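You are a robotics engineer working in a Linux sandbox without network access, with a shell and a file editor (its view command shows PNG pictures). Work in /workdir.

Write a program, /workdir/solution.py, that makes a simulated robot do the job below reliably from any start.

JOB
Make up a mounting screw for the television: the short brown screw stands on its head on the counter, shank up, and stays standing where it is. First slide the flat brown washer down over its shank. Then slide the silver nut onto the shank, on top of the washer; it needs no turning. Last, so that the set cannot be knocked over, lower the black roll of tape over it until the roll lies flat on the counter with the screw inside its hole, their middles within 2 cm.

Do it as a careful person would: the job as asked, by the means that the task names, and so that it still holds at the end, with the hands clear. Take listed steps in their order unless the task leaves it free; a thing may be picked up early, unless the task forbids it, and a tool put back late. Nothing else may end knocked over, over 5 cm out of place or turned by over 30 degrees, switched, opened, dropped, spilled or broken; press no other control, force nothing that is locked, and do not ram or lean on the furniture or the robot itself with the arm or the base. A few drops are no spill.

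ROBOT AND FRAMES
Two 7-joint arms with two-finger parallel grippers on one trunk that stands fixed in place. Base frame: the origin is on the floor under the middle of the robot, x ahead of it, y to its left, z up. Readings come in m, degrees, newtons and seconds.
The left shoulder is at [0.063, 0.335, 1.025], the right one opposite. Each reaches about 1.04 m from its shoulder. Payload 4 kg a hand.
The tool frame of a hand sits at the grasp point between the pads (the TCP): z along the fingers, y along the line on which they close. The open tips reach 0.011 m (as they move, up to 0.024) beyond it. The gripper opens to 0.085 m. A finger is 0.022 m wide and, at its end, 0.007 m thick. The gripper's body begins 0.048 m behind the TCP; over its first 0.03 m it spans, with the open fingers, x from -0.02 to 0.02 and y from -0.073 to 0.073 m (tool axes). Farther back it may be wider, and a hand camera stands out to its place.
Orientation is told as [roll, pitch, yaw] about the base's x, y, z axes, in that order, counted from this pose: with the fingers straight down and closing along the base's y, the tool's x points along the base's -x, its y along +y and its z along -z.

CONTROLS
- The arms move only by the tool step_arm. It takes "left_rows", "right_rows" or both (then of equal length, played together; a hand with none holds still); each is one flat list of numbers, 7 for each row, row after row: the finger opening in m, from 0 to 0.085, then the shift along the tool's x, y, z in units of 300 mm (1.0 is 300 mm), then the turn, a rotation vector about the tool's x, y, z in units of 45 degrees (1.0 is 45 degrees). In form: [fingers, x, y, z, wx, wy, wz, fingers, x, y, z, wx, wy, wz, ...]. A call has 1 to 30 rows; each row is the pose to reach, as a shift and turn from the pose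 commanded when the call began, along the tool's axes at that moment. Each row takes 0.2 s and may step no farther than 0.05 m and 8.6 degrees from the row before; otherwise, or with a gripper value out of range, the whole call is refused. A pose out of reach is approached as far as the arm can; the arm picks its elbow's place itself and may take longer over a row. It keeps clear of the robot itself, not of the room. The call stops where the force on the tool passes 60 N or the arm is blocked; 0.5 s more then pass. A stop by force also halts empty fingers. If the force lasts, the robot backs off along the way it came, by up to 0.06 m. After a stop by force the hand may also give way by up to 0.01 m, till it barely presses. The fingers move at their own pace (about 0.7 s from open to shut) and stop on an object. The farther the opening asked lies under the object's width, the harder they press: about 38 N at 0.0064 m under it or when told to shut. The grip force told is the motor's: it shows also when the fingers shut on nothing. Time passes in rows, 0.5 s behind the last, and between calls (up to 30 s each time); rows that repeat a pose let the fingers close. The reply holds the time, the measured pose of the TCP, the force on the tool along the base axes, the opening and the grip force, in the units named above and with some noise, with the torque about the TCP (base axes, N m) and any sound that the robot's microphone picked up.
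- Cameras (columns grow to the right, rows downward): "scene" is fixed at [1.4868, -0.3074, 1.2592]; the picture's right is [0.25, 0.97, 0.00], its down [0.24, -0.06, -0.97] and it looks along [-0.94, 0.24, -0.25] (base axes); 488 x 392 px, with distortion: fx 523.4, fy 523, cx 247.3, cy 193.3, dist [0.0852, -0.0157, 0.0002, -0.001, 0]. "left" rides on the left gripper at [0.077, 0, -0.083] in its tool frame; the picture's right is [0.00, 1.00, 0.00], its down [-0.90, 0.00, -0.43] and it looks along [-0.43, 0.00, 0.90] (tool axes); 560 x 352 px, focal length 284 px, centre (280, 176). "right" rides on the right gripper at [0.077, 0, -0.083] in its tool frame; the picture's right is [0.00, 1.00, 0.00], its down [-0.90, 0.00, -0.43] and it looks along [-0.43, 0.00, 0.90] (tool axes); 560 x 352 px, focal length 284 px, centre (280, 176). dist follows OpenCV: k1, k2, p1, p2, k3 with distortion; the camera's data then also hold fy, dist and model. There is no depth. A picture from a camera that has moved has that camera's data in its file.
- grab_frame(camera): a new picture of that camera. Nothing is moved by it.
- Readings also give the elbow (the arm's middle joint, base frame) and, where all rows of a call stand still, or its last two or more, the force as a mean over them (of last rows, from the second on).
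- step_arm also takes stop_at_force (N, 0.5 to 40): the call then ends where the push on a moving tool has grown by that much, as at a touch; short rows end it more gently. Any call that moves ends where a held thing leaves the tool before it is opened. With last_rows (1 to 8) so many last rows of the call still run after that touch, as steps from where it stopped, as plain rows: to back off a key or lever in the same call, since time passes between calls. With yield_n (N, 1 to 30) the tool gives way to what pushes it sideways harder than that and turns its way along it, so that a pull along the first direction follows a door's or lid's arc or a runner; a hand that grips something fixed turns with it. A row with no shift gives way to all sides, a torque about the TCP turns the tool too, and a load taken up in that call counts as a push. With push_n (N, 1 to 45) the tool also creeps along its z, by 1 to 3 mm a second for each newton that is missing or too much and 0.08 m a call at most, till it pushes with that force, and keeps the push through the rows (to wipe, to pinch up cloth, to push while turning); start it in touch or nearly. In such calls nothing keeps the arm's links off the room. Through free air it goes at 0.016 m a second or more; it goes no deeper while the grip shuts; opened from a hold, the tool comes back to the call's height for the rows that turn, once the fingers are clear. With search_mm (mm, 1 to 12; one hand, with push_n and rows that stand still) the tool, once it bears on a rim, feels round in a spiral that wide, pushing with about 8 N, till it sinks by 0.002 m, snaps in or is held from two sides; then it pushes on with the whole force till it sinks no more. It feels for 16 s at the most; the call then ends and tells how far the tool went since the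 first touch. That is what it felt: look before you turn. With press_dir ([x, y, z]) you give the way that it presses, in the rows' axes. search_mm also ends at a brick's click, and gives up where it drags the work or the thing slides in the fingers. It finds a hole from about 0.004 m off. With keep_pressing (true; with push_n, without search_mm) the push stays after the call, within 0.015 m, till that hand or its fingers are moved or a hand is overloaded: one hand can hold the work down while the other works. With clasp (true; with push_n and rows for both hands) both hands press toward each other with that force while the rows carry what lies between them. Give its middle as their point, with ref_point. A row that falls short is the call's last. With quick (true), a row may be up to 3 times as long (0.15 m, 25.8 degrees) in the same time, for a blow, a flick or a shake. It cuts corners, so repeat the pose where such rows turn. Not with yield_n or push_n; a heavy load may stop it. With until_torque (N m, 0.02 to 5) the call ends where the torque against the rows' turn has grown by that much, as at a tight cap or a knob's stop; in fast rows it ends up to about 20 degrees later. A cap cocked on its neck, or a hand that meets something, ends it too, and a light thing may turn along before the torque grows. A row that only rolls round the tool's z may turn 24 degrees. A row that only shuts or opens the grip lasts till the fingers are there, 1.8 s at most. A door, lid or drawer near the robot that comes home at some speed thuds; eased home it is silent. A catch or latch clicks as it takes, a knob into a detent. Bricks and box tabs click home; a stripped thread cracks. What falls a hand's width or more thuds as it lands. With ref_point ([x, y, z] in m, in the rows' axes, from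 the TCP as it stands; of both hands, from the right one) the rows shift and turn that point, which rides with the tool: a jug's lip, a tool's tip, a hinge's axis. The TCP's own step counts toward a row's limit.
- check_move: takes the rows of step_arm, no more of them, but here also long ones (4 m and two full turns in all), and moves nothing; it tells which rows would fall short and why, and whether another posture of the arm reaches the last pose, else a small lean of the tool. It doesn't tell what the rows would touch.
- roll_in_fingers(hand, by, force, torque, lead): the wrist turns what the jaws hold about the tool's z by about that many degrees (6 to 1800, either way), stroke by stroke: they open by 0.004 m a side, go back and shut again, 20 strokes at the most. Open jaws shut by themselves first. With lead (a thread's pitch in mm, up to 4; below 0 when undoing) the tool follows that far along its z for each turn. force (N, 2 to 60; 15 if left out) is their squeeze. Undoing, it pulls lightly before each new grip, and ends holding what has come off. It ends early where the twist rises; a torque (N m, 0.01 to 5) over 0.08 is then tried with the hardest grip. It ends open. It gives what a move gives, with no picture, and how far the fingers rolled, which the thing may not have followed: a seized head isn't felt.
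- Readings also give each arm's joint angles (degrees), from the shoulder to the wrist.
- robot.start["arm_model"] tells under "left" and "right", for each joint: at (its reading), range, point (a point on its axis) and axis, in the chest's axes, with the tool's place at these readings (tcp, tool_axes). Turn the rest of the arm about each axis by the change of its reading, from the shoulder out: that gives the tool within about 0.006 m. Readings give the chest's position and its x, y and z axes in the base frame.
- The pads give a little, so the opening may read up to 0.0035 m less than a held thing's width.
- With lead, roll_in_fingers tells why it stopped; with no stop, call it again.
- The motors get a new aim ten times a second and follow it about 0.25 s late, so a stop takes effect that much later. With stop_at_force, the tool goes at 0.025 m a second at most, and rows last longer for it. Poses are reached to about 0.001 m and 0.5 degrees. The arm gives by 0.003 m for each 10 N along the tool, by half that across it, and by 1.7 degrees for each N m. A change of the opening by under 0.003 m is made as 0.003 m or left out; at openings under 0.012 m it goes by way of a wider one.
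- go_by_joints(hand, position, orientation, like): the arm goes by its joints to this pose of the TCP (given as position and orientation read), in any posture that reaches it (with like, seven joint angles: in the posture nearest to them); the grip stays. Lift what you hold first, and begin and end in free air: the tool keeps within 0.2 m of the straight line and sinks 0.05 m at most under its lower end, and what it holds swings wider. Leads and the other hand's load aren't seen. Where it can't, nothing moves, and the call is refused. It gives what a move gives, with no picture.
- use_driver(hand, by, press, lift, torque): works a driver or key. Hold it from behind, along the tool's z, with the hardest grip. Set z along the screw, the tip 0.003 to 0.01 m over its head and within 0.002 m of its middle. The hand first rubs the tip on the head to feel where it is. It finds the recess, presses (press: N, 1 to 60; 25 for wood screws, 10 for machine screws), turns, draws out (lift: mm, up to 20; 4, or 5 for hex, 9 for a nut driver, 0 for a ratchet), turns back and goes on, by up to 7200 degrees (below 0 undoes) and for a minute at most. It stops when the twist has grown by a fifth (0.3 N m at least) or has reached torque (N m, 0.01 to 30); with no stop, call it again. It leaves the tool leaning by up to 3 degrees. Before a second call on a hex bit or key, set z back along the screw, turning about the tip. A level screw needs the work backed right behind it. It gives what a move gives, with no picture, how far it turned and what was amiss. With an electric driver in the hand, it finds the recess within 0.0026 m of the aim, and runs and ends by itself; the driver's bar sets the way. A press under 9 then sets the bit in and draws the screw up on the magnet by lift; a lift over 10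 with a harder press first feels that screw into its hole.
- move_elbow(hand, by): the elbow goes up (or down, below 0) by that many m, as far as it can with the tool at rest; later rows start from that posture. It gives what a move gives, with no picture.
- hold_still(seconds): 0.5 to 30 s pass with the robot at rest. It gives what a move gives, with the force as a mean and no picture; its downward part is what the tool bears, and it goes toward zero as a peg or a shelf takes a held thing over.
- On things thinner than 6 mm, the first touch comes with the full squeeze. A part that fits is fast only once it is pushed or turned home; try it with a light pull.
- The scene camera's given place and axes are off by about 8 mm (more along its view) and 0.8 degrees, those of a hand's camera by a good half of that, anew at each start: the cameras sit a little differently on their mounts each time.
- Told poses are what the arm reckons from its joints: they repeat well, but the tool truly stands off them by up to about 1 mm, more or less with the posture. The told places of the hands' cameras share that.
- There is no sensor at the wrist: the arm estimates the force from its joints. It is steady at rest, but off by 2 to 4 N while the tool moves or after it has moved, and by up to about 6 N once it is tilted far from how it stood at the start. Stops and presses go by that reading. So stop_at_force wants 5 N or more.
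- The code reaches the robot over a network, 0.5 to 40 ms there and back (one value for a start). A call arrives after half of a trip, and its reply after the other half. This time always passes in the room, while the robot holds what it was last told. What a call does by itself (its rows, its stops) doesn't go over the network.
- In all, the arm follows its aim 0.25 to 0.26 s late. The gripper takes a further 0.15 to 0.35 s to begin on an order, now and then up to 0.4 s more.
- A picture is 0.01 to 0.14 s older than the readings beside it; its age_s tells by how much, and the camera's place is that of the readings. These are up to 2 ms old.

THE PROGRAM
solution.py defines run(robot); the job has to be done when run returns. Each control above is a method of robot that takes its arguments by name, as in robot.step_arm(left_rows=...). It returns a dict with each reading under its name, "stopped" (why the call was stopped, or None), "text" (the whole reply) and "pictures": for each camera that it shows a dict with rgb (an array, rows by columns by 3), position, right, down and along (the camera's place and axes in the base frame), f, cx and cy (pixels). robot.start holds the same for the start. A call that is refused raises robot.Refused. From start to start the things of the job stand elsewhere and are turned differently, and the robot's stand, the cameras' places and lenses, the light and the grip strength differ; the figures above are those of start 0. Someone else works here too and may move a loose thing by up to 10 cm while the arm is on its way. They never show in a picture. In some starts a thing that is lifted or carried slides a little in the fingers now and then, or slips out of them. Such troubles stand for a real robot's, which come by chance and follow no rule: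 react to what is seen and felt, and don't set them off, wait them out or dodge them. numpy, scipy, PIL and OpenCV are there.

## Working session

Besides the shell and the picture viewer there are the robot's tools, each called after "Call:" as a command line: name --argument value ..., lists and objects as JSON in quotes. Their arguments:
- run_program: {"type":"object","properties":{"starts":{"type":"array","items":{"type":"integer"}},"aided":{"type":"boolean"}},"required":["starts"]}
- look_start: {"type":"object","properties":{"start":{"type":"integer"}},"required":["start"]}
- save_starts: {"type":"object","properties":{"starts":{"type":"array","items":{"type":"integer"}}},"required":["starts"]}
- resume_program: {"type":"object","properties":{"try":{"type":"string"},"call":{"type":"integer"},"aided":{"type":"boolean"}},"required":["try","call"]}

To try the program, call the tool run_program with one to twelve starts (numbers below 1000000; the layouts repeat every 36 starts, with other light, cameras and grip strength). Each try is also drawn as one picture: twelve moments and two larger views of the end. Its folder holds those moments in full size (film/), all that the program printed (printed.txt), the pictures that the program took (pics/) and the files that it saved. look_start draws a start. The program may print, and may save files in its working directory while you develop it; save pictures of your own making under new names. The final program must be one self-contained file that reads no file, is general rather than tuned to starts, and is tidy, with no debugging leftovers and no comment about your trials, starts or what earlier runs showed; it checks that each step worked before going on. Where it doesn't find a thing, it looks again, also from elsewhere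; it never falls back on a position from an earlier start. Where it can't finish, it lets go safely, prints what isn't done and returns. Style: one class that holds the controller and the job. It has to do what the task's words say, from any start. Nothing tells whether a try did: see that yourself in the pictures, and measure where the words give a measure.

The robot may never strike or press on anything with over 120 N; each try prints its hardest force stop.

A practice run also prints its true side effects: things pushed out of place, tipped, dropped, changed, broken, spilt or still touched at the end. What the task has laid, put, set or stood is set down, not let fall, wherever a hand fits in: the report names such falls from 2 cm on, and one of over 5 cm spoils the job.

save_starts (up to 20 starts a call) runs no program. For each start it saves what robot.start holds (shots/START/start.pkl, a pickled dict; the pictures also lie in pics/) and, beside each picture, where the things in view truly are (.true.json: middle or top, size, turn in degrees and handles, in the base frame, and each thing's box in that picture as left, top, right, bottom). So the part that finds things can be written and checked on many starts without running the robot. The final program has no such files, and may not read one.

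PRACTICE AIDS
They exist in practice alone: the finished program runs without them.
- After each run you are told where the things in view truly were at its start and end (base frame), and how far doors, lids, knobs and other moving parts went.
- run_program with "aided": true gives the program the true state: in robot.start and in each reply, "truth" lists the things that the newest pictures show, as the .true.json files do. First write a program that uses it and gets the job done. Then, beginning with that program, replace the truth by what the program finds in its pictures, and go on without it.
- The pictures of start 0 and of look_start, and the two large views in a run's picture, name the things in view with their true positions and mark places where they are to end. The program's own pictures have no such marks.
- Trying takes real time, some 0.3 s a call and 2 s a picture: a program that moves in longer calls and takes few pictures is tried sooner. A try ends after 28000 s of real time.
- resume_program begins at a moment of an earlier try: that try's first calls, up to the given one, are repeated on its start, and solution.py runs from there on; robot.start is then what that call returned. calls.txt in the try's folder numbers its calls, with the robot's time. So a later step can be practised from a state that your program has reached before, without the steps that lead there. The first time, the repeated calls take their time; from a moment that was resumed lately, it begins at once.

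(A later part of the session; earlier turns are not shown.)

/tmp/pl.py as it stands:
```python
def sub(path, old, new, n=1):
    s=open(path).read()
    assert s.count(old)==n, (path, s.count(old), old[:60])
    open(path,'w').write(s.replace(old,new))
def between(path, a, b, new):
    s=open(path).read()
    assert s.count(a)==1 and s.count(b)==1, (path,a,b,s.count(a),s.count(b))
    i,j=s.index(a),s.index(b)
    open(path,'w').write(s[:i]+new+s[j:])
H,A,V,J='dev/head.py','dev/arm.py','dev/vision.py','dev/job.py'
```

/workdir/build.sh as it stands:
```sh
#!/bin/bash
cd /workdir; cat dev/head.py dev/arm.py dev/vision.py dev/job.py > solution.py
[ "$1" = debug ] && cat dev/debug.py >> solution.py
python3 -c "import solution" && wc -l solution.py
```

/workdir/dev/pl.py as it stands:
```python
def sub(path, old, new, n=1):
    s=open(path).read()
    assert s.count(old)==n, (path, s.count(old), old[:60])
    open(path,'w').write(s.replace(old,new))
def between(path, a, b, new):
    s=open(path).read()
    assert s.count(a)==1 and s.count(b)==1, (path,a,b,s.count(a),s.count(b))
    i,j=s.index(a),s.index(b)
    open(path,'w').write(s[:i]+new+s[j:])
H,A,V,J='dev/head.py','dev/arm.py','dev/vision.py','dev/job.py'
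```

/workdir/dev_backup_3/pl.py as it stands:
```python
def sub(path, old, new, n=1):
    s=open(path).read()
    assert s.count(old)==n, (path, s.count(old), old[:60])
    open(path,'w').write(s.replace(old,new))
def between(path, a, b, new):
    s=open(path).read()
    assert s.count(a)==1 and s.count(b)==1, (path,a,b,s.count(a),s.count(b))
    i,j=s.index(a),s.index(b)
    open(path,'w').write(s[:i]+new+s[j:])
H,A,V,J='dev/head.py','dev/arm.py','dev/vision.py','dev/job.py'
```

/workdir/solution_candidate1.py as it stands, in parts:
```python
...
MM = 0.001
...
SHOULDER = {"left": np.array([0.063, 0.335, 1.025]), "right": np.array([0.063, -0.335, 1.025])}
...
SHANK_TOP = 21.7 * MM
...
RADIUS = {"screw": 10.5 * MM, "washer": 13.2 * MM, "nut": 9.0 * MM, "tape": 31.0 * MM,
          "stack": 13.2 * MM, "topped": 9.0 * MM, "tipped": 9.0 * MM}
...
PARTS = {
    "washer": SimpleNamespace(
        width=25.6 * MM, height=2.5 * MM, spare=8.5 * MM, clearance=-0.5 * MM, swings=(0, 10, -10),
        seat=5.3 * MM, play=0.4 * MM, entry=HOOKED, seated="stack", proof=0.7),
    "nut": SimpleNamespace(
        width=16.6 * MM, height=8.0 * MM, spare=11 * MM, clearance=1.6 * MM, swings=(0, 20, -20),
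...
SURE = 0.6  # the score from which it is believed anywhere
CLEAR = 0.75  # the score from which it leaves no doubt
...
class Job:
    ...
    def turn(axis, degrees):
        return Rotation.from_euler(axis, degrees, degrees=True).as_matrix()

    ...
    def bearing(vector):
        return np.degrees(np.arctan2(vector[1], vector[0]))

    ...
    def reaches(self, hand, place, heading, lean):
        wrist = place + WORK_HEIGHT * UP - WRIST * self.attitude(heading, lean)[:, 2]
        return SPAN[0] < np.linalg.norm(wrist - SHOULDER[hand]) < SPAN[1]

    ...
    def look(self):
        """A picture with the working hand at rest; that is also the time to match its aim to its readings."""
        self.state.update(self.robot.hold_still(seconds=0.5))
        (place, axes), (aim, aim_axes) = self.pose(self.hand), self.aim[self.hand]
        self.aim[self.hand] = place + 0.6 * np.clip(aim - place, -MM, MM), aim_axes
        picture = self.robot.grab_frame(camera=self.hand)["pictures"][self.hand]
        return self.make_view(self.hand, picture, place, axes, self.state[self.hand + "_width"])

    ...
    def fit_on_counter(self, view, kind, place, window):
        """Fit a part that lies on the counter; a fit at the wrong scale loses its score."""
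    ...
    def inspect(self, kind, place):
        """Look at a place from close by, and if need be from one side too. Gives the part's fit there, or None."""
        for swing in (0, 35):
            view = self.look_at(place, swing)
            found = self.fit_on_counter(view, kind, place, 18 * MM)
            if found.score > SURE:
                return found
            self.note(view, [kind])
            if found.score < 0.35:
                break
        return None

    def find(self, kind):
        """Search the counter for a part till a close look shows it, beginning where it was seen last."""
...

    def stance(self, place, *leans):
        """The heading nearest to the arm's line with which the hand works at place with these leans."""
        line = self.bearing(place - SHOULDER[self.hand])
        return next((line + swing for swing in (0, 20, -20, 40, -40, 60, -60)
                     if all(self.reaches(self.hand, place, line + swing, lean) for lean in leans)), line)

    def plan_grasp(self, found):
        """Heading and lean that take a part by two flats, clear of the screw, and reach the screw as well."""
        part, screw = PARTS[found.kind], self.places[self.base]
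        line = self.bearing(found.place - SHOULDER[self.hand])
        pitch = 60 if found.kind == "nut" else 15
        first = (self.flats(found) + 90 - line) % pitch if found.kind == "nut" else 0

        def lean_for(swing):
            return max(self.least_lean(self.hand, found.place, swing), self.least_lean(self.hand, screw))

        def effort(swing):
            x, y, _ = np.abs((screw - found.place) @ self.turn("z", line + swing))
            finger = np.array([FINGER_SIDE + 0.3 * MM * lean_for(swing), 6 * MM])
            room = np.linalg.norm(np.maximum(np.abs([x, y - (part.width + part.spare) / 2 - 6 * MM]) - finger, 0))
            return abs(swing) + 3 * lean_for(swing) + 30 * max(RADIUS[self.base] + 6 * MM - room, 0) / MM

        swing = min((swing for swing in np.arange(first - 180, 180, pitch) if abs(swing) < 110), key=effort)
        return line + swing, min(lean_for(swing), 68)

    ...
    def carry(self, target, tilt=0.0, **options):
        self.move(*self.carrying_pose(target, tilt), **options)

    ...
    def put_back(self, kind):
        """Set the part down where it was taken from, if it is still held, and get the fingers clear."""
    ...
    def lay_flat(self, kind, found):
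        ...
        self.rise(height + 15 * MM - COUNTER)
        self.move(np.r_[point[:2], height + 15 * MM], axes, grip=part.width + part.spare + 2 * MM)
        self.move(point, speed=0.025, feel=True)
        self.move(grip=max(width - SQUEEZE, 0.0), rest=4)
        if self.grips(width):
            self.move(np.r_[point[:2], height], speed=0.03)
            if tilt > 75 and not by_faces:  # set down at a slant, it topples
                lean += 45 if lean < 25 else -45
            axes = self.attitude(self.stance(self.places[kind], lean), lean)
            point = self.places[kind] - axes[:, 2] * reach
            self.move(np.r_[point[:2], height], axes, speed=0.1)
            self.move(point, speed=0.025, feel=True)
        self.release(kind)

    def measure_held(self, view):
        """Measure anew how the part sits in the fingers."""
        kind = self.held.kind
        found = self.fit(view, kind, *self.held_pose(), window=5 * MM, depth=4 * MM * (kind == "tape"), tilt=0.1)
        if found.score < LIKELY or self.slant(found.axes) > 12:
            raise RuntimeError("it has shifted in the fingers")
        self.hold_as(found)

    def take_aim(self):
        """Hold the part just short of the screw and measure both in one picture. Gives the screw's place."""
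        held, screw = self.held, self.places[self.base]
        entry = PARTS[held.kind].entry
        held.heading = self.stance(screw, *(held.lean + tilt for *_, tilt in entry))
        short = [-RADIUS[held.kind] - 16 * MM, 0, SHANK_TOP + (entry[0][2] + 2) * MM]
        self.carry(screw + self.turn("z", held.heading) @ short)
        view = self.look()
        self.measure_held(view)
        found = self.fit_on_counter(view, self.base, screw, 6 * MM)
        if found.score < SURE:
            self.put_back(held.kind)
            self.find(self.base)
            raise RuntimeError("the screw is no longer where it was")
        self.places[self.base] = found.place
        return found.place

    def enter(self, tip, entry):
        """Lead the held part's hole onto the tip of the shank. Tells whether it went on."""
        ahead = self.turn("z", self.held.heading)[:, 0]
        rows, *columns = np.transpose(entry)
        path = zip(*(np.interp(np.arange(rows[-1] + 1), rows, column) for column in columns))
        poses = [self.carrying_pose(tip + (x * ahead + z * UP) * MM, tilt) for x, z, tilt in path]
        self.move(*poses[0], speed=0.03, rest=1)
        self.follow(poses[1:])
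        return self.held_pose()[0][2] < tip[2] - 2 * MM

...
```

Call:
run_program --starts '[1000,1001,1002,1003,1004,1005,1006,1007,1008,1009,1010,1011]'

```text
start 1000: the program ran to its end; ended at 207 s after 156 calls; force stops 0; side effects: none; picture: runs/041_start1000/film.png
truly, at the start (base frame, m): tube washer middle [0.496, 0.193, 0.901], turned 119.0 degrees; tube screw middle [0.588, -0.069, 0.911], turned -90.0 degrees; nut middle [0.458, -0.117, 0.904], turned -179.0 degrees; insulating tape middle [0.652, -0.249, 0.909], turned 53.0 degrees; counter front strip top [0.51, 0.025, 0.9], turned -90.0 degrees; lid middle [0.59, -0.605, 1.11], turned -90.0 degrees; enamel mug middle [0.47, -0.605, 0.94], turned 180.0 degrees; water bottle middle [0.59, -0.605, 1.006], turned -90.0 degrees
truly, at the end (base frame, m): tube washer middle [0.589, -0.07, 0.908], turned 97.0 degrees; tube screw middle [0.589, -0.07, 0.911], turned -89.0 degrees; nut middle [0.59, -0.071, 0.913], turned -158.0 degrees; insulating tape middle [0.59, -0.071, 0.909], turned 72.0 degrees; counter front strip top [0.51, 0.025, 0.9], turned -90.0 degrees; enamel mug middle [0.47, -0.605, 0.94], turned 180.0 degrees; lid middle [0.59, -0.605, 1.11], turned -90.0 degrees; water bottle middle [0.59, -0.605, 1.006], turned -90.0 degrees
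Done: washer and nut are on the screw, and the tape lies round it.

start 1001: the program ran to its end; ended at 250 s after 180 calls; force stops 0; side effects: none; picture: runs/041_start1001/film.png
truly, at the start (base frame, m): tube washer middle [0.607, 0.05, 0.901], turned -126.0 degrees; tube screw middle [0.501, 0.22, 0.911], turned -90.0 degrees; nut middle [0.53, -0.249, 0.904], turned -61.0 degrees; insulating tape middle [0.844, -0.121, 0.909], turned -142.0 degrees; counter front strip top [0.51, 0.025, 0.9], turned -90.0 degrees
truly, at the end (base frame, m): tube washer middle [0.502, 0.22, 0.908], turned -122.0 degrees; tube screw middle [0.503, 0.219, 0.911], turned -89.0 degrees; nut middle [0.502, 0.22, 0.913], turned -8.0 degrees; insulating tape middle [0.502, 0.22, 0.909], turned -111.0 degrees; counter front strip top [0.51, 0.025, 0.9], turned -90.0 degrees; enamel mug middle [0.47, -0.605, 0.94], turned 180.0 degrees; lid middle [0.59, -0.605, 1.11], turned -90.0 degrees; water bottle middle [0.59, -0.605, 1.006], turned -90.0 degrees
nut: it slipped out of the fingers
Done: washer and nut are on the screw, and the tape lies round it.

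start 1002: the program ran to its end; ended at 333 s after 247 calls; force stops 0; side effects: none; picture: runs/041_start1002/film.png
truly, at the start (base frame, m): tube washer middle [0.56, 0.303, 0.901], turned 180.0 degrees; tube screw middle [0.454, -0.11, 0.911], turned -90.0 degrees; nut middle [0.44, -0.293, 0.904], turned -161.0 degrees; insulating tape middle [0.836, -0.204, 0.909], turned -14.0 degrees; counter front strip top [0.51, -0.025, 0.9], turned -90.0 degrees; cross-head screwdriver middle [0.876, 0.23, 0.913], turned 16.0 degrees
truly, at the end (base frame, m): nut middle [0.454, -0.111, 0.913], turned -150.0 degrees; insulating tape middle [0.454, -0.111, 0.909], turned 7.0 degrees; counter front strip top [0.51, -0.025, 0.9], turned -90.0 degrees; water bottle middle [0.59, -0.655, 1.006], turned -90.0 degrees
washer: it slipped out of the fingers
nut: it slipped out of the fingers
nut: it slipped out of the fingers
Done: washer and nut are on the screw, and the tape lies round it.

start 1003: the program ran to its end; ended at 423 s after 308 calls; force stops 0; side effects: none; picture: runs/041_start1003/film.png
truly, at the start (base frame, m): tube washer middle [0.603, 0.162, 0.901], turned -177.0 degrees; tube screw middle [0.529, 0.255, 0.911], turned -90.0 degrees; nut middle [0.639, -0.241, 0.904], turned 114.0 degrees; insulating tape middle [0.727, -0.271, 0.909], turned -84.0 degrees; counter front strip top [0.51, 0.075, 0.9], turned -90.0 degrees; lid middle [0.59, -0.555, 1.11], turned -90.0 degrees; enamel mug middle [0.47, -0.555, 0.94], turned -180.0 degrees; water bottle middle [0.59, -0.555, 1.006], turned -90.0 degrees
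truly, at the end (base frame, m): tube washer middle [0.529, 0.256, 0.908], turned -177.0 degrees; tube screw middle [0.53, 0.256, 0.911], turned -102.0 degrees; nut middle [0.53, 0.256, 0.913], turned 111.0 degrees; insulating tape middle [0.53, 0.256, 0.909], turned -22.0 degrees; counter front strip top [0.51, 0.075, 0.9], turned -90.0 degrees; enamel mug middle [0.47, -0.555, 0.94], turned -180.0 degrees; lid middle [0.59, -0.555, 1.11], turned -90.0 degrees; water bottle middle [0.59, -0.555, 1.006], turned -90.0 degrees; stove kettle middle [0.495, -0.705, 1.012], turned 180.0 degrees
washer: it slipped out of the fingers
washer: it slipped out of the fingers
nut: it slipped out of the fingers
tape: it slipped out of the fingers
Done: washer and nut are on the screw, and the tape lies round it.

start 1004: the program ran to its end; ended at 209 s after 160 calls; force stops 0; side effects: none; picture: runs/041_start1004/film.png
truly, at the start (base frame, m): tube washer middle [0.405, 0.306, 0.901], turned -116.0 degrees; tube screw middle [0.495, 0.133, 0.911], turned -90.0 degrees; nut middle [0.43, -0.197, 0.904], turned -50.0 degrees; insulating tape middle [0.856, -0.134, 0.909], turned 174.0 degrees; counter front strip top [0.51, 0.025, 0.9], turned -90.0 degrees; lid middle [0.59, -0.605, 1.11], turned -90.0 degrees
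truly, at the end (base frame, m): tube washer middle [0.496, 0.132, 0.908], turned -129.0 degrees; tube screw middle [0.496, 0.133, 0.911], turned -91.0 degrees; nut middle [0.496, 0.133, 0.913], turned -25.0 degrees; insulating tape middle [0.496, 0.132, 0.909], turned -153.0 degrees; counter front strip top [0.51, 0.025, 0.9], turned -90.0 degrees; lid middle [0.59, -0.605, 1.11], turned -90.0 degrees; water bottle middle [0.59, -0.605, 1.006], turned -90.0 degrees
Done: washer and nut are on the screw, and the tape lies round it.

start 1005: the program ran to its end; ended at 195 s after 138 calls; force stops 0; side effects: none; picture: runs/041_start1005/film.png
truly, at the start (base frame, m): tube washer middle [0.384, -0.056, 0.901], turned -30.0 degrees; tube screw middle [0.617, -0.233, 0.911], turned -90.0 degrees; nut middle [0.382, -0.347, 0.904], turned -39.0 degrees; insulating tape middle [0.81, -0.201, 0.909], turned 73.0 degrees; counter front strip top [0.51, -0.025, 0.9], turned -90.0 degrees; enamel mug middle [0.47, -0.655, 0.94], turned 180.0 degrees; water bottle middle [0.59, -0.655, 1.006], turned -90.0 degrees; stove kettle middle [0.495, -0.805, 1.012], turned 180.0 degrees; steel parts dish middle [0.75, -0.6, 0.921], turned -90.0 degrees; cross-head screwdriver middle [0.876, 0.23, 0.913], turned 16.0 degrees; black rag middle [0.904, 0.053, 0.91], its own corners [[0.748, 0.068, 0.903], [0.897, -0.096, 0.903], [1.063, 0.06, 0.901], [0.903, 0.104, 0.908]], 60% lying open; flat screwdriver middle [0.827, 0.337, 0.912], turned 32.0 degrees
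truly, at the end (base frame, m): nut middle [0.617, -0.233, 0.913], turned -49.0 degrees; insulating tape middle [0.617, -0.233, 0.909], turned 73.0 degrees; counter front strip top [0.51, -0.025, 0.9], turned -90.0 degrees; enamel mug middle [0.47, -0.655, 0.94], turned 180.0 degrees; water bottle middle [0.59, -0.655, 1.006], turned -90.0 degrees
Done: washer and nut are on the screw, and the tape lies round it.

start 1006: the program ran to its end; ended at 570 s after 361 calls; force stops 0; side effects: none; picture: runs/041_start1006/film.png
truly, at the start (base frame, m): tube washer middle [0.655, 0.059, 0.901], turned -133.0 degrees; tube screw middle [0.553, 0.162, 0.911], turned -90.0 degrees; nut middle [0.661, 0.003, 0.904], turned -128.0 degrees; insulating tape middle [0.927, -0.12, 0.909], turned 28.0 degrees; counter front strip top [0.56, 0.025, 0.9], turned -90.0 degrees
truly, at the end (base frame, m): tube washer middle [0.555, 0.161, 0.908], turned -154.0 degrees; tube screw middle [0.555, 0.161, 0.911], turned -89.0 degrees; nut middle [0.555, 0.161, 0.913], turned -139.0 degrees; insulating tape middle [0.555, 0.161, 0.909], turned 59.0 degrees; counter front strip top [0.56, 0.025, 0.9], turned -90.0 degrees; enamel mug middle [0.52, -0.605, 0.94], turned 180.0 degrees; lid middle [0.64, -0.605, 1.11], turned -90.0 degrees; kettle lid middle [0.528, -0.755, 1.037], turned 180.0 degrees
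washer: it slipped out of the fingers
washer: it slipped out of the fingers
tape: the screw is no longer where it was
tape: the screw is no longer where it was
tape: it slipped out of the fingers
Done: washer and nut are on the screw, and the tape lies round it.

start 1007: the program ran to its end; ended at 168 s after 125 calls; force stops 0; side effects: none; picture: runs/041_start1007/film.png
truly, at the start (base frame, m): tube washer middle [0.487, -0.019, 0.901], turned -58.0 degrees; tube screw middle [0.498, -0.093, 0.911], turned -90.0 degrees; nut middle [0.566, 0.058, 0.904], turned 100.0 degrees; insulating tape middle [0.634, -0.212, 0.909], turned 154.0 degrees; counter front strip top [0.46, 0.075, 0.9], turned -90.0 degrees; lid middle [0.54, -0.555, 1.11], turned -90.0 degrees; water bottle middle [0.54, -0.555, 1.006], turned -90.0 degrees; enamel mug middle [0.42, -0.555, 0.94], turned 180.0 degrees; cross-head screwdriver middle [0.826, 0.33, 0.913], turned 16.0 degrees; flat screwdriver middle [0.777, 0.437, 0.912], turned 32.0 degrees
truly, at the end (base frame, m): tube washer middle [0.499, -0.092, 0.908], turned -76.0 degrees; tube screw middle [0.499, -0.092, 0.911], turned -91.0 degrees; nut middle [0.499, -0.092, 0.913], turned 89.0 degrees; insulating tape middle [0.499, -0.092, 0.909], turned 171.0 degrees; counter front strip top [0.46, 0.075, 0.9], turned -90.0 degrees; lid middle [0.54, -0.555, 1.11], turned -90.0 degrees; enamel mug middle [0.42, -0.555, 0.94], turned 180.0 degrees; water bottle middle [0.54, -0.555, 1.006], turned -90.0 degrees; kettle lid middle [0.428, -0.705, 1.037], turned 180.0 degrees; stove kettle middle [0.445, -0.705, 1.012], turned 180.0 degrees
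Done: washer and nut are on the screw, and the tape lies round it.

start 1008: the program ran to its end; ended at 288 s after 211 calls; force stops 0; side effects: none; picture: runs/041_start1008/film.png
truly, at the start (base frame, m): tube washer middle [0.606, 0.117, 0.901], turned 55.0 degrees; tube screw middle [0.501, 0.189, 0.911], turned -90.0 degrees; nut middle [0.489, 0.061, 0.904], turned 131.0 degrees; insulating tape middle [0.743, -0.255, 0.909], turned -43.0 degrees; counter front strip top [0.56, 0.075, 0.9], turned -90.0 degrees
truly, at the end (base frame, m): tube washer middle [0.502, 0.188, 0.908], turned 58.0 degrees; tube screw middle [0.502, 0.188, 0.911], turned -90.0 degrees; nut middle [0.501, 0.188, 0.913], turned 161.0 degrees; insulating tape middle [0.502, 0.187, 0.909], turned -12.0 degrees; counter front strip top [0.56, 0.075, 0.9], turned -90.0 degrees; enamel mug middle [0.52, -0.555, 0.94], turned 180.0 degrees; lid middle [0.64, -0.555, 1.11], turned -90.0 degrees; kettle lid middle [0.528, -0.705, 1.037], turned 180.0 degrees; water bottle middle [0.64, -0.555, 1.006], turned -90.0 degrees; stove kettle middle [0.545, -0.705, 1.012], turned 180.0 degrees
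washer: it slipped out of the fingers
tape: it slipped out of the fingers
Done: washer and nut are on the screw, and the tape lies round it.

start 1009: the program ran to its end; ended at 201 s after 148 calls; force stops 0; side effects: none; picture: runs/041_start1009/film.png
truly, at the start (base frame, m): tube washer middle [0.457, -0.006, 0.901], turned 59.0 degrees; tube screw middle [0.451, 0.166, 0.911], turned -90.0 degrees; nut middle [0.596, 0.047, 0.904], turned 19.0 degrees; insulating tape middle [0.651, -0.06, 0.909], turned 27.0 degrees; counter front strip top [0.51, 0.025, 0.9], turned -90.0 degrees; flat screwdriver middle [0.827, 0.387, 0.912], turned 32.0 degrees; cross-head screwdriver middle [0.876, 0.28, 0.913], turned 16.0 degrees
truly, at the end (base frame, m): tube washer middle [0.453, 0.165, 0.908], turned 83.0 degrees; tube screw middle [0.452, 0.165, 0.911], turned -89.0 degrees; nut middle [0.453, 0.165, 0.913], turned 36.0 degrees; insulating tape middle [0.452, 0.165, 0.909], turned 54.0 degrees; counter front strip top [0.51, 0.025, 0.9], turned -90.0 degrees; enamel mug middle [0.47, -0.605, 0.94], turned 180.0 degrees; lid middle [0.59, -0.605, 1.11], turned -90.0 degrees; water bottle middle [0.59, -0.605, 1.006], turned -90.0 degrees; kettle lid middle [0.478, -0.755, 1.037], turned 180.0 degrees
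Done: washer and nut are on the screw, and the tape lies round it.

start 1010: the program ran to its end; ended at 218 s after 168 calls; force stops 0; side effects: none; picture: runs/041_start1010/film.png
truly, at the start (base frame, m): tube washer middle [0.411, 0.263, 0.901], turned 173.0 degrees; tube screw middle [0.481, 0.197, 0.911], turned -90.0 degrees; nut middle [0.444, -0.028, 0.904], turned -172.0 degrees; insulating tape middle [0.807, -0.236, 0.909], turned -132.0 degrees; counter front strip top [0.51, 0.025, 0.9], turned -90.0 degrees
truly, at the end (base frame, m): tube washer middle [0.482, 0.197, 0.908], turned 174.0 degrees; tube screw middle [0.482, 0.197, 0.911], turned -91.0 degrees; nut middle [0.483, 0.197, 0.913], turned -138.0 degrees; insulating tape middle [0.482, 0.197, 0.909], turned -87.0 degrees; counter front strip top [0.51, 0.025, 0.9], turned -90.0 degrees
washer: it is no longer where it was
Done: washer and nut are on the screw, and the tape lies round it.

start 1011: the program ran to its end; ended at 167 s after 119 calls; force stops 0; side effects: none; picture: runs/041_start1011/film.png
truly, at the start (base frame, m): tube washer middle [0.475, 0.081, 0.901], turned -25.0 degrees; tube screw middle [0.523, -0.134, 0.911], turned -90.0 degrees; nut middle [0.584, -0.184, 0.904], turned -19.0 degrees; insulating tape middle [0.744, -0.365, 0.909], turned -94.0 degrees; counter front strip top [0.51, -0.025, 0.9], turned -90.0 degrees
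truly, at the end (base frame, m): tube washer middle [0.524, -0.134, 0.908], turned -37.0 degrees; tube screw middle [0.524, -0.134, 0.911], turned -90.0 degrees; nut middle [0.523, -0.134, 0.913], turned -36.0 degrees; insulating tape middle [0.524, -0.135, 0.909], turned -80.0 degrees; counter front strip top [0.51, -0.025, 0.9], turned -90.0 degrees; enamel mug middle [0.47, -0.655, 0.94], turned 180.0 degrees; lid middle [0.59, -0.655, 1.11], turned -90.0 degrees; water bottle middle [0.59, -0.655, 1.006], turned -90.0 degrees
Done: washer and nut are on the screw, and the tape lies round it.
```

```bash
cd /workdir && ls runs/041_start1006/pics | grep png | tail -42 | tr '\n' ' '; cat runs/041_start1006/pics/$(ls runs/041_start1006/pics | grep json | tail -1); python3 - <<'EOF'
import glob,cv2,numpy as np
T=[]
for s in range(1000,1012):
    p=sorted(glob.glob(f'/workdir/runs/041_start{s}/pics/*.png'))[-1]
    im=cv2.imread(p)[110:330,170:390]; im=cv2.resize(im,None,fx=1.5,fy=1.5,interpolation=cv2.INTER_CUBIC)
    im=(255*(im/255.)**.7).astype(np.uint8); cv2.putText(im,str(s),(4,16),0,.6,(0,255,255),1); T.append(im)
cv2.imwrite('/workdir/view/a.png',np.vstack([np.hstack(T[i:i+4]) for i in (0,4,8)]))
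EOF
```

```text
215_left.png 219_left.png 228_left.png 233_right.png 236_right.png 239_right.png 242_right.png 245_right.png 249_right.png 252_right.png 255_right.png 258_right.png 262_right.png 266_right.png 272_right.png 276_right.png 286_left.png 289_left.png 295_right.png 298_right.png 301_right.png 308_right.png 312_right.png 322_left.png 325_left.png 330_right.png 333_right.png 336_right.png 343_right.png 350_right.png 353_right.png 358_right.png 363_left.png 366_left.png 371_left.png 376_left.png 379_left.png 382_left.png 388_left.png 392_left.png 401_left.png 404_left.png {"position": [0.6268, 0.1352, 1.044], "right": [-0.3324, -0.9431, -0.0099], "down": [-0.851, 0.2953, 0.4342], "along": [-0.4066, 0.1528, -0.9008], "f": 284.3, "cx": 280.0, "cy": 176.0, "age_s": 0.104}
```

View /workdir/view/a.png

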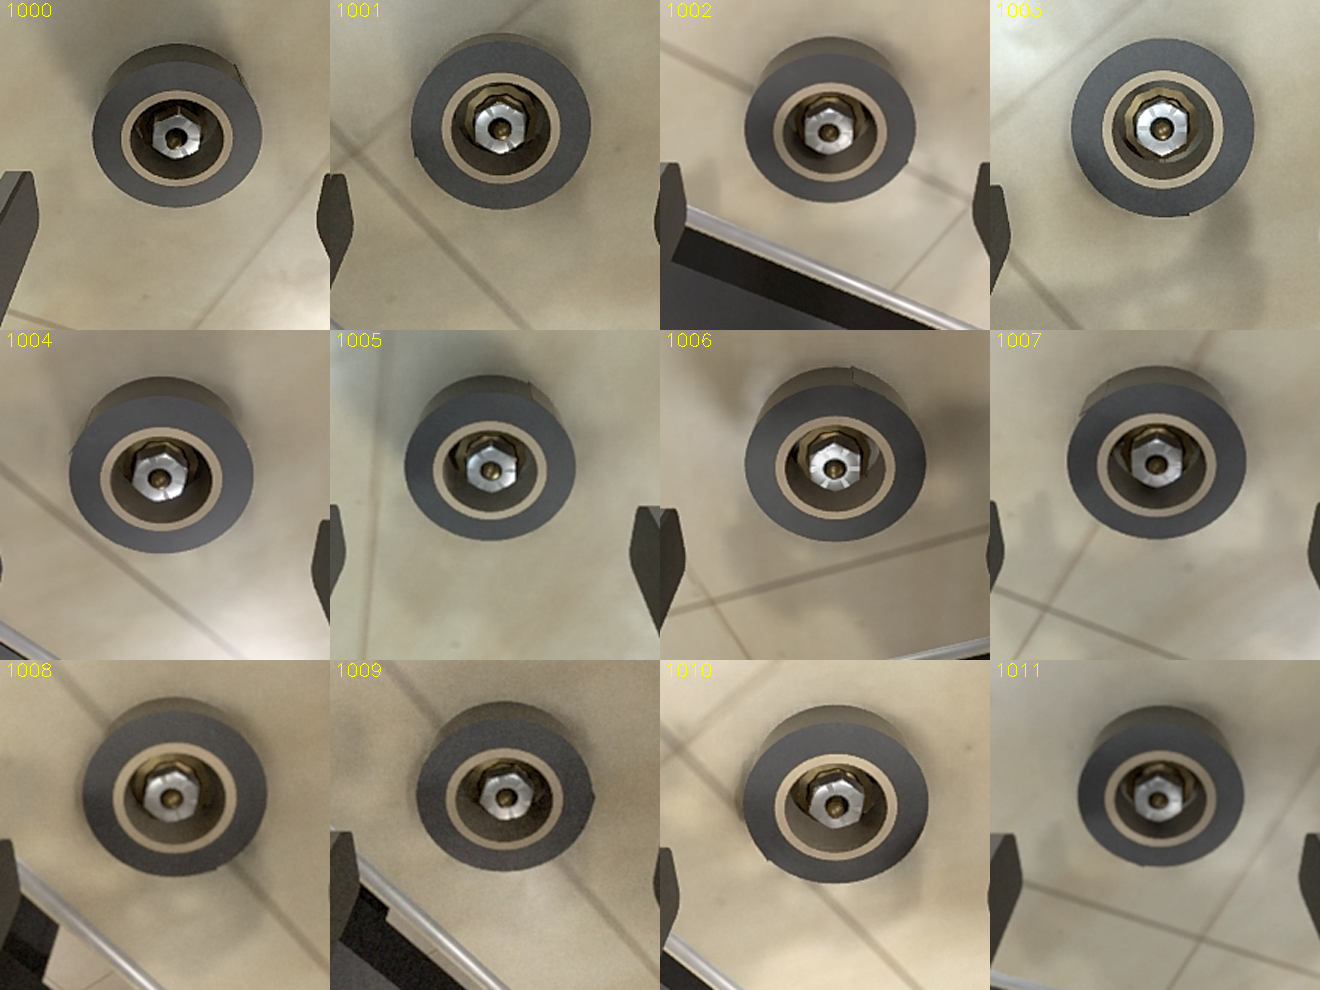

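```bash
cd /workdir && python3 - <<'EOF'
import glob,cv2,numpy as np
T=[]
for n in ('276_right','312_right','286_left','358_right'):
    im=cv2.imread(f'/workdir/runs/041_start1006/pics/{n}.png'); im=(255*(im/255.)**.7).astype(np.uint8)
    im=cv2.resize(im,None,fx=1.25,fy=1.25,interpolation=cv2.INTER_CUBIC); cv2.putText(im,n,(4,16),0,.6,(0,255,255),1); T.append(im)
cv2.imwrite('/workdir/view/a.png',np.vstack([np.hstack(T[:2]),np.hstack(T[2:])]))
EOF
for d in runs/02[1-9]_* runs/03*_*; do [ -f $d/log.txt ] && awk -v d=$d '/take_aim/{t=1;k=""} t&&/ fit (tape|nut|washer) /&&k==""{k=$3} t&&/ fit stack /{print k,$NF,d; t=0} / enter /{t=0}' $d/log.txt; done | sort -k1,1 -k2,2n | awk '{c[$1]++; if(c[$1]<=10) print}' | tr '\n' ';'
```

```text
 0.23 runs/021_start10; 0.3 runs/028_start13; 0.32 runs/024_start8; 0.32 runs/036_start150; 0.33 runs/021_start0; 0.33 runs/022_start0; 0.33 runs/023_start0; 0.35 runs/024_start17; 0.35 runs/028_start103; 0.36 runs/025_start17; 0.37 runs/026_start108; 0.47 runs/028_start0; 0.49 runs/039_start183;nut 0.92 runs/036_start162;nut 0.93 runs/029_start100;nut 0.93 runs/035_start174;nut 0.93 runs/039_start199;nut 0.94 runs/039_start199;nut 0.96 runs/025_start14;nut 0.96 runs/025_start14;nut 0.96 runs/028_start13;nut 0.96 runs/029_start27;nut 0.96 runs/031_start127;tape 0.62 runs/026_start106;tape 0.62 runs/031_start125;tape 0.62 runs/032_start142;tape 0.78 runs/031_start129;tape 0.82 runs/036_start150;tape 0.93 runs/030_start120;tape 0.93 runs/031_start131;tape 0.93 runs/032_start141;tape 0.93 runs/036_start162;tape 0.93 runs/039_start195;
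```

View /workdir/view/a.png

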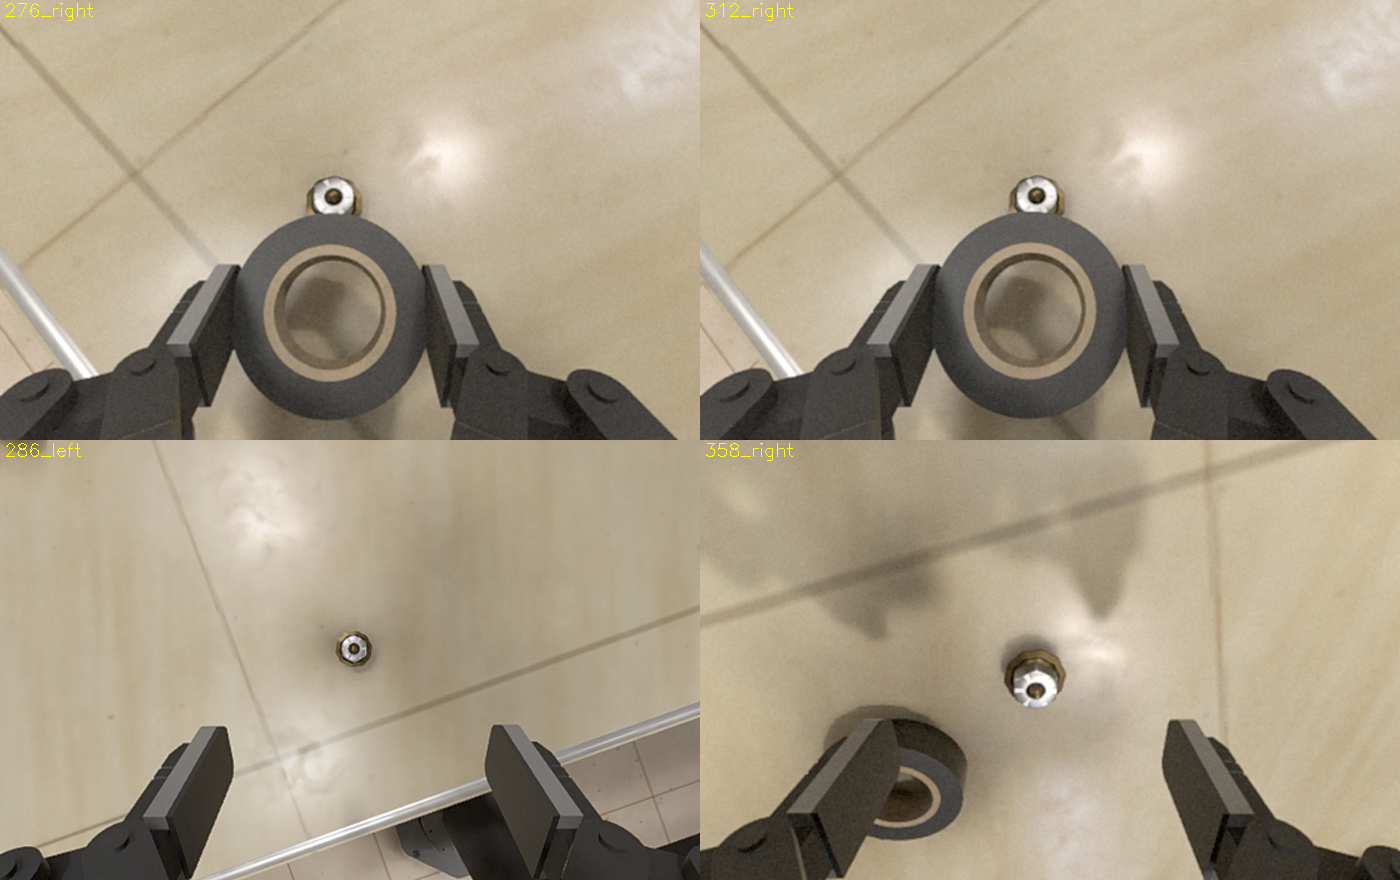

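```bash
cd /workdir && cat > /tmp/p12.py <<'EOF'
exec(open('/workdir/dev/pl.py').read())
between(J,'''    def stance(self''','''    def plan_grasp''','''    def stance(self, place, *postures):
        """The heading nearest to the arm's line that allows these postures, each (m short of place, lean)."""
        def suits(heading):
            ahead = self.turn("z", heading)[:, 0]
            return all(self.reaches(self.hand, place - short * ahead, heading, lean) for short, lean in postures)

        line = self.bearing(place - SHOULDER[self.hand])
        return next(filter(suits, line + np.array([0, 20, -20, 40, -40, 60, -60])), line)

''')
sub(J,'self.stance(self.places[kind], lean)','self.stance(self.places[kind], (0, lean))')
between(J,'''    def take_aim(self''','''    def enter(self''','''    def take_aim(self):
        """Hold the part just short of the screw and measure both in one picture. Gives the screw's place."""
        held, screw = self.held, self.places[self.base]
        entry = PARTS[held.kind].entry
        # Under a leaning hand the part may hide the screw; it is then held farther back.
        for short in RADIUS[held.kind] + np.array([16, 40, 64]) * MM:
            held.heading = self.stance(screw, (short, held.lean), *((0, held.lean + tilt) for *_, tilt in entry))
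            self.carry(screw + self.turn("z", held.heading) @ [-short, 0, SHANK_TOP + (entry[0][2] + 2) * MM])
            view = self.look()
            self.measure_held(view)
            found = self.fit_on_counter(view, self.base, screw, 6 * MM)
            if found.score > CLEAR or found.score > SURE and short > RADIUS[held.kind] + 20 * MM:
                self.places[self.base] = found.place
                return found.place
        self.put_back(held.kind)
        self.find(self.base)
        raise RuntimeError("the screw is no longer where it was")

''')
sub(J,'''            if found.score > CLEAR or found.score > SURE and short > RADIUS[held.kind] + 20 * MM:
''','''            if found.score > SURE:
''')
EOF
python3 /tmp/p12.py; ./build.sh debug; cat dev/scores.py; sed -i "s|^\( *\)for l in open(d+'/log.txt')|\1for l in (open(d+'/log.txt') if __import__('os').path.exists(d+'/log.txt') else [])|" dev/scores.py; python3 dev/scores.py 'runs/02[689]_*' 'runs/03[01]_*' 2>&1 | cut -c1-200
```

```text
1013 solution.py
import glob,re,sys,collections,numpy as np
S=collections.defaultdict(list)
for pat in sys.argv[1:]:
  for d in sorted(glob.glob(pat)):
    stack={}; n=0; lastctx=None
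    for l in open(d+'/log.txt'):
        m=re.match(r'\s*[\d.]+ (\s*)(\S+)(.*)',l)
        if not m: continue
        depth=len(m[1])//2; w=m[2]
        if w=='fit':
            k=m[3].split()[0]; sc=float(m[3].split()[-1]); c=stack.get(depth-1,'')
            n=n+1 if c==lastctx else 1; lastctx=c
            S[(k,c,n if c=='pick' else 0)].append((sc,d.split('/')[-1].replace('_start','.')))
        elif w in('find','locate','lay_flat','inspect','pick','take_aim','thread','put_back','is_seated','calibrate','find_askew'):
            stack[depth]=w; lastctx=None
for k,v in sorted(S.items()):
    v.sort(); a=np.array([x[0] for x in v])
    print(k,len(v),'pct',np.percentile(a,[5,25,50,75]).round(2),' low:',' '.join(f'{s}@{d}' for s,d in v[:5]))
('nut', 'inspect', 0) 72 pct [0.74 0.81 0.84 0.87]  low: 0.0@026.109 0.06@029.7 0.56@030.116 0.71@026.104 0.76@028.10
('nut', 'pick', 1) 54 pct [0.69 0.78 0.83 0.87]  low: 0.58@028.17 0.64@031.125 0.65@030.116 0.71@029.16 0.74@029.100
('nut', 'pick', 2) 54 pct [0.77 0.83 0.85 0.87]  low: 0.38@031.125 0.41@028.17 0.75@028.13 0.78@031.135 0.79@030.120
('nut', 'take_aim', 0) 55 pct [0.6  0.67 0.73 0.78]  low: 0.57@029.27 0.58@026.100 0.6@026.105 0.6@029.18 0.62@026.108
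('screw', 'calibrate', 0) 1632 pct [0.85 0.97 1.   1.  ]  low: 0.54@026.107 0.54@030.115 0.54@030.121 0.55@031.128 0.56@030.116
('screw', 'inspect', 0) 53 pct [0.61 0.94 1.   1.  ]  low: 0.13@029.27 0.2@030.120 0.6@030.115 0.62@026.100 0.66@031.134
('screw', 'take_aim', 0) 56 pct [0.9 1.  1.  1. ]  low: 0.75@029.16 0.78@029.16 0.9@026.100 0.9@029.100 0.95@030.116
('stack', 'calibrate', 0) 1120 pct [0.87 0.94 0.99 1.  ]  low: 0.61@031.134 0.73@028.13 0.75@028.13 0.78@030.116 0.78@031.133
('stack', 'is_seated', 0) 77 pct [0.35 0.48 1.   1.  ]  low: 0.3@028.101 0.3@028.13 0.34@026.100 0.35@028.103 0.35@029.16
('stack', 'take_aim', 0) 105 pct [0.93 0.99 1.   1.  ]  low: 0.62@026.106 0.62@031.125 0.78@031.129 0.93@029.100 0.93@030.120
('tape', 'inspect', 0) 81 pct [0.88 0.97 0.98 0.99]  low: 0.02@031.125 0.85@029.34 0.87@026.106 0.88@029.34 0.88@031.125
('tape', 'is_seated', 0) 62 pct [0.04 0.87 0.96 0.97]  low: 0.03@029.34 0.03@030.120 0.03@030.120 0.04@029.100 0.04@029.34
('tape', 'pick', 1) 60 pct [0.91 0.96 0.97 0.99]  low: 0.88@030.117 0.89@030.117 0.9@026.102 0.91@029.18 0.93@029.27
('tape', 'pick', 2) 60 pct [0.5  0.72 0.86 0.91]  low: 0.38@026.108 0.39@028.101 0.44@028.101 0.5@030.118 0.6@030.117
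('tape', 'take_aim', 0) 50 pct [0.82 0.92 0.94 0.96]  low: 0.75@026.109 0.77@030.112 0.82@030.113 0.83@029.108 0.86@026.108
('topped', 'is_seated', 0) 101 pct [0.66 0.69 0.72 0.76]  low: 0.59@026.111 0.64@030.115 0.65@029.108 0.66@026.104 0.66@026.107
('washer', 'inspect', 0) 180 pct [0.22 0.79 0.96 0.99]  low: 0.0@029.108 0.0@030.113 0.01@028.101 0.01@029.8 0.01@031.131
('washer', 'pick', 1) 67 pct [0.88 0.95 0.97 0.99]  low: 0.01@026.111 0.12@031.130 0.85@029.16 0.88@026.111 0.89@031.126
('washer', 'pick', 2) 65 pct [0.83 0.9  0.96 0.99]  low: 0.71@026.111 0.73@029.16 0.74@031.126 0.83@026.107 0.83@030.115
('washer', 'take_aim', 0) 112 pct [0.26 0.31 0.64 1.  ]  low: 0.18@031.133 0.21@028.10 0.22@026.106 0.24@031.130 0.25@029.34
```

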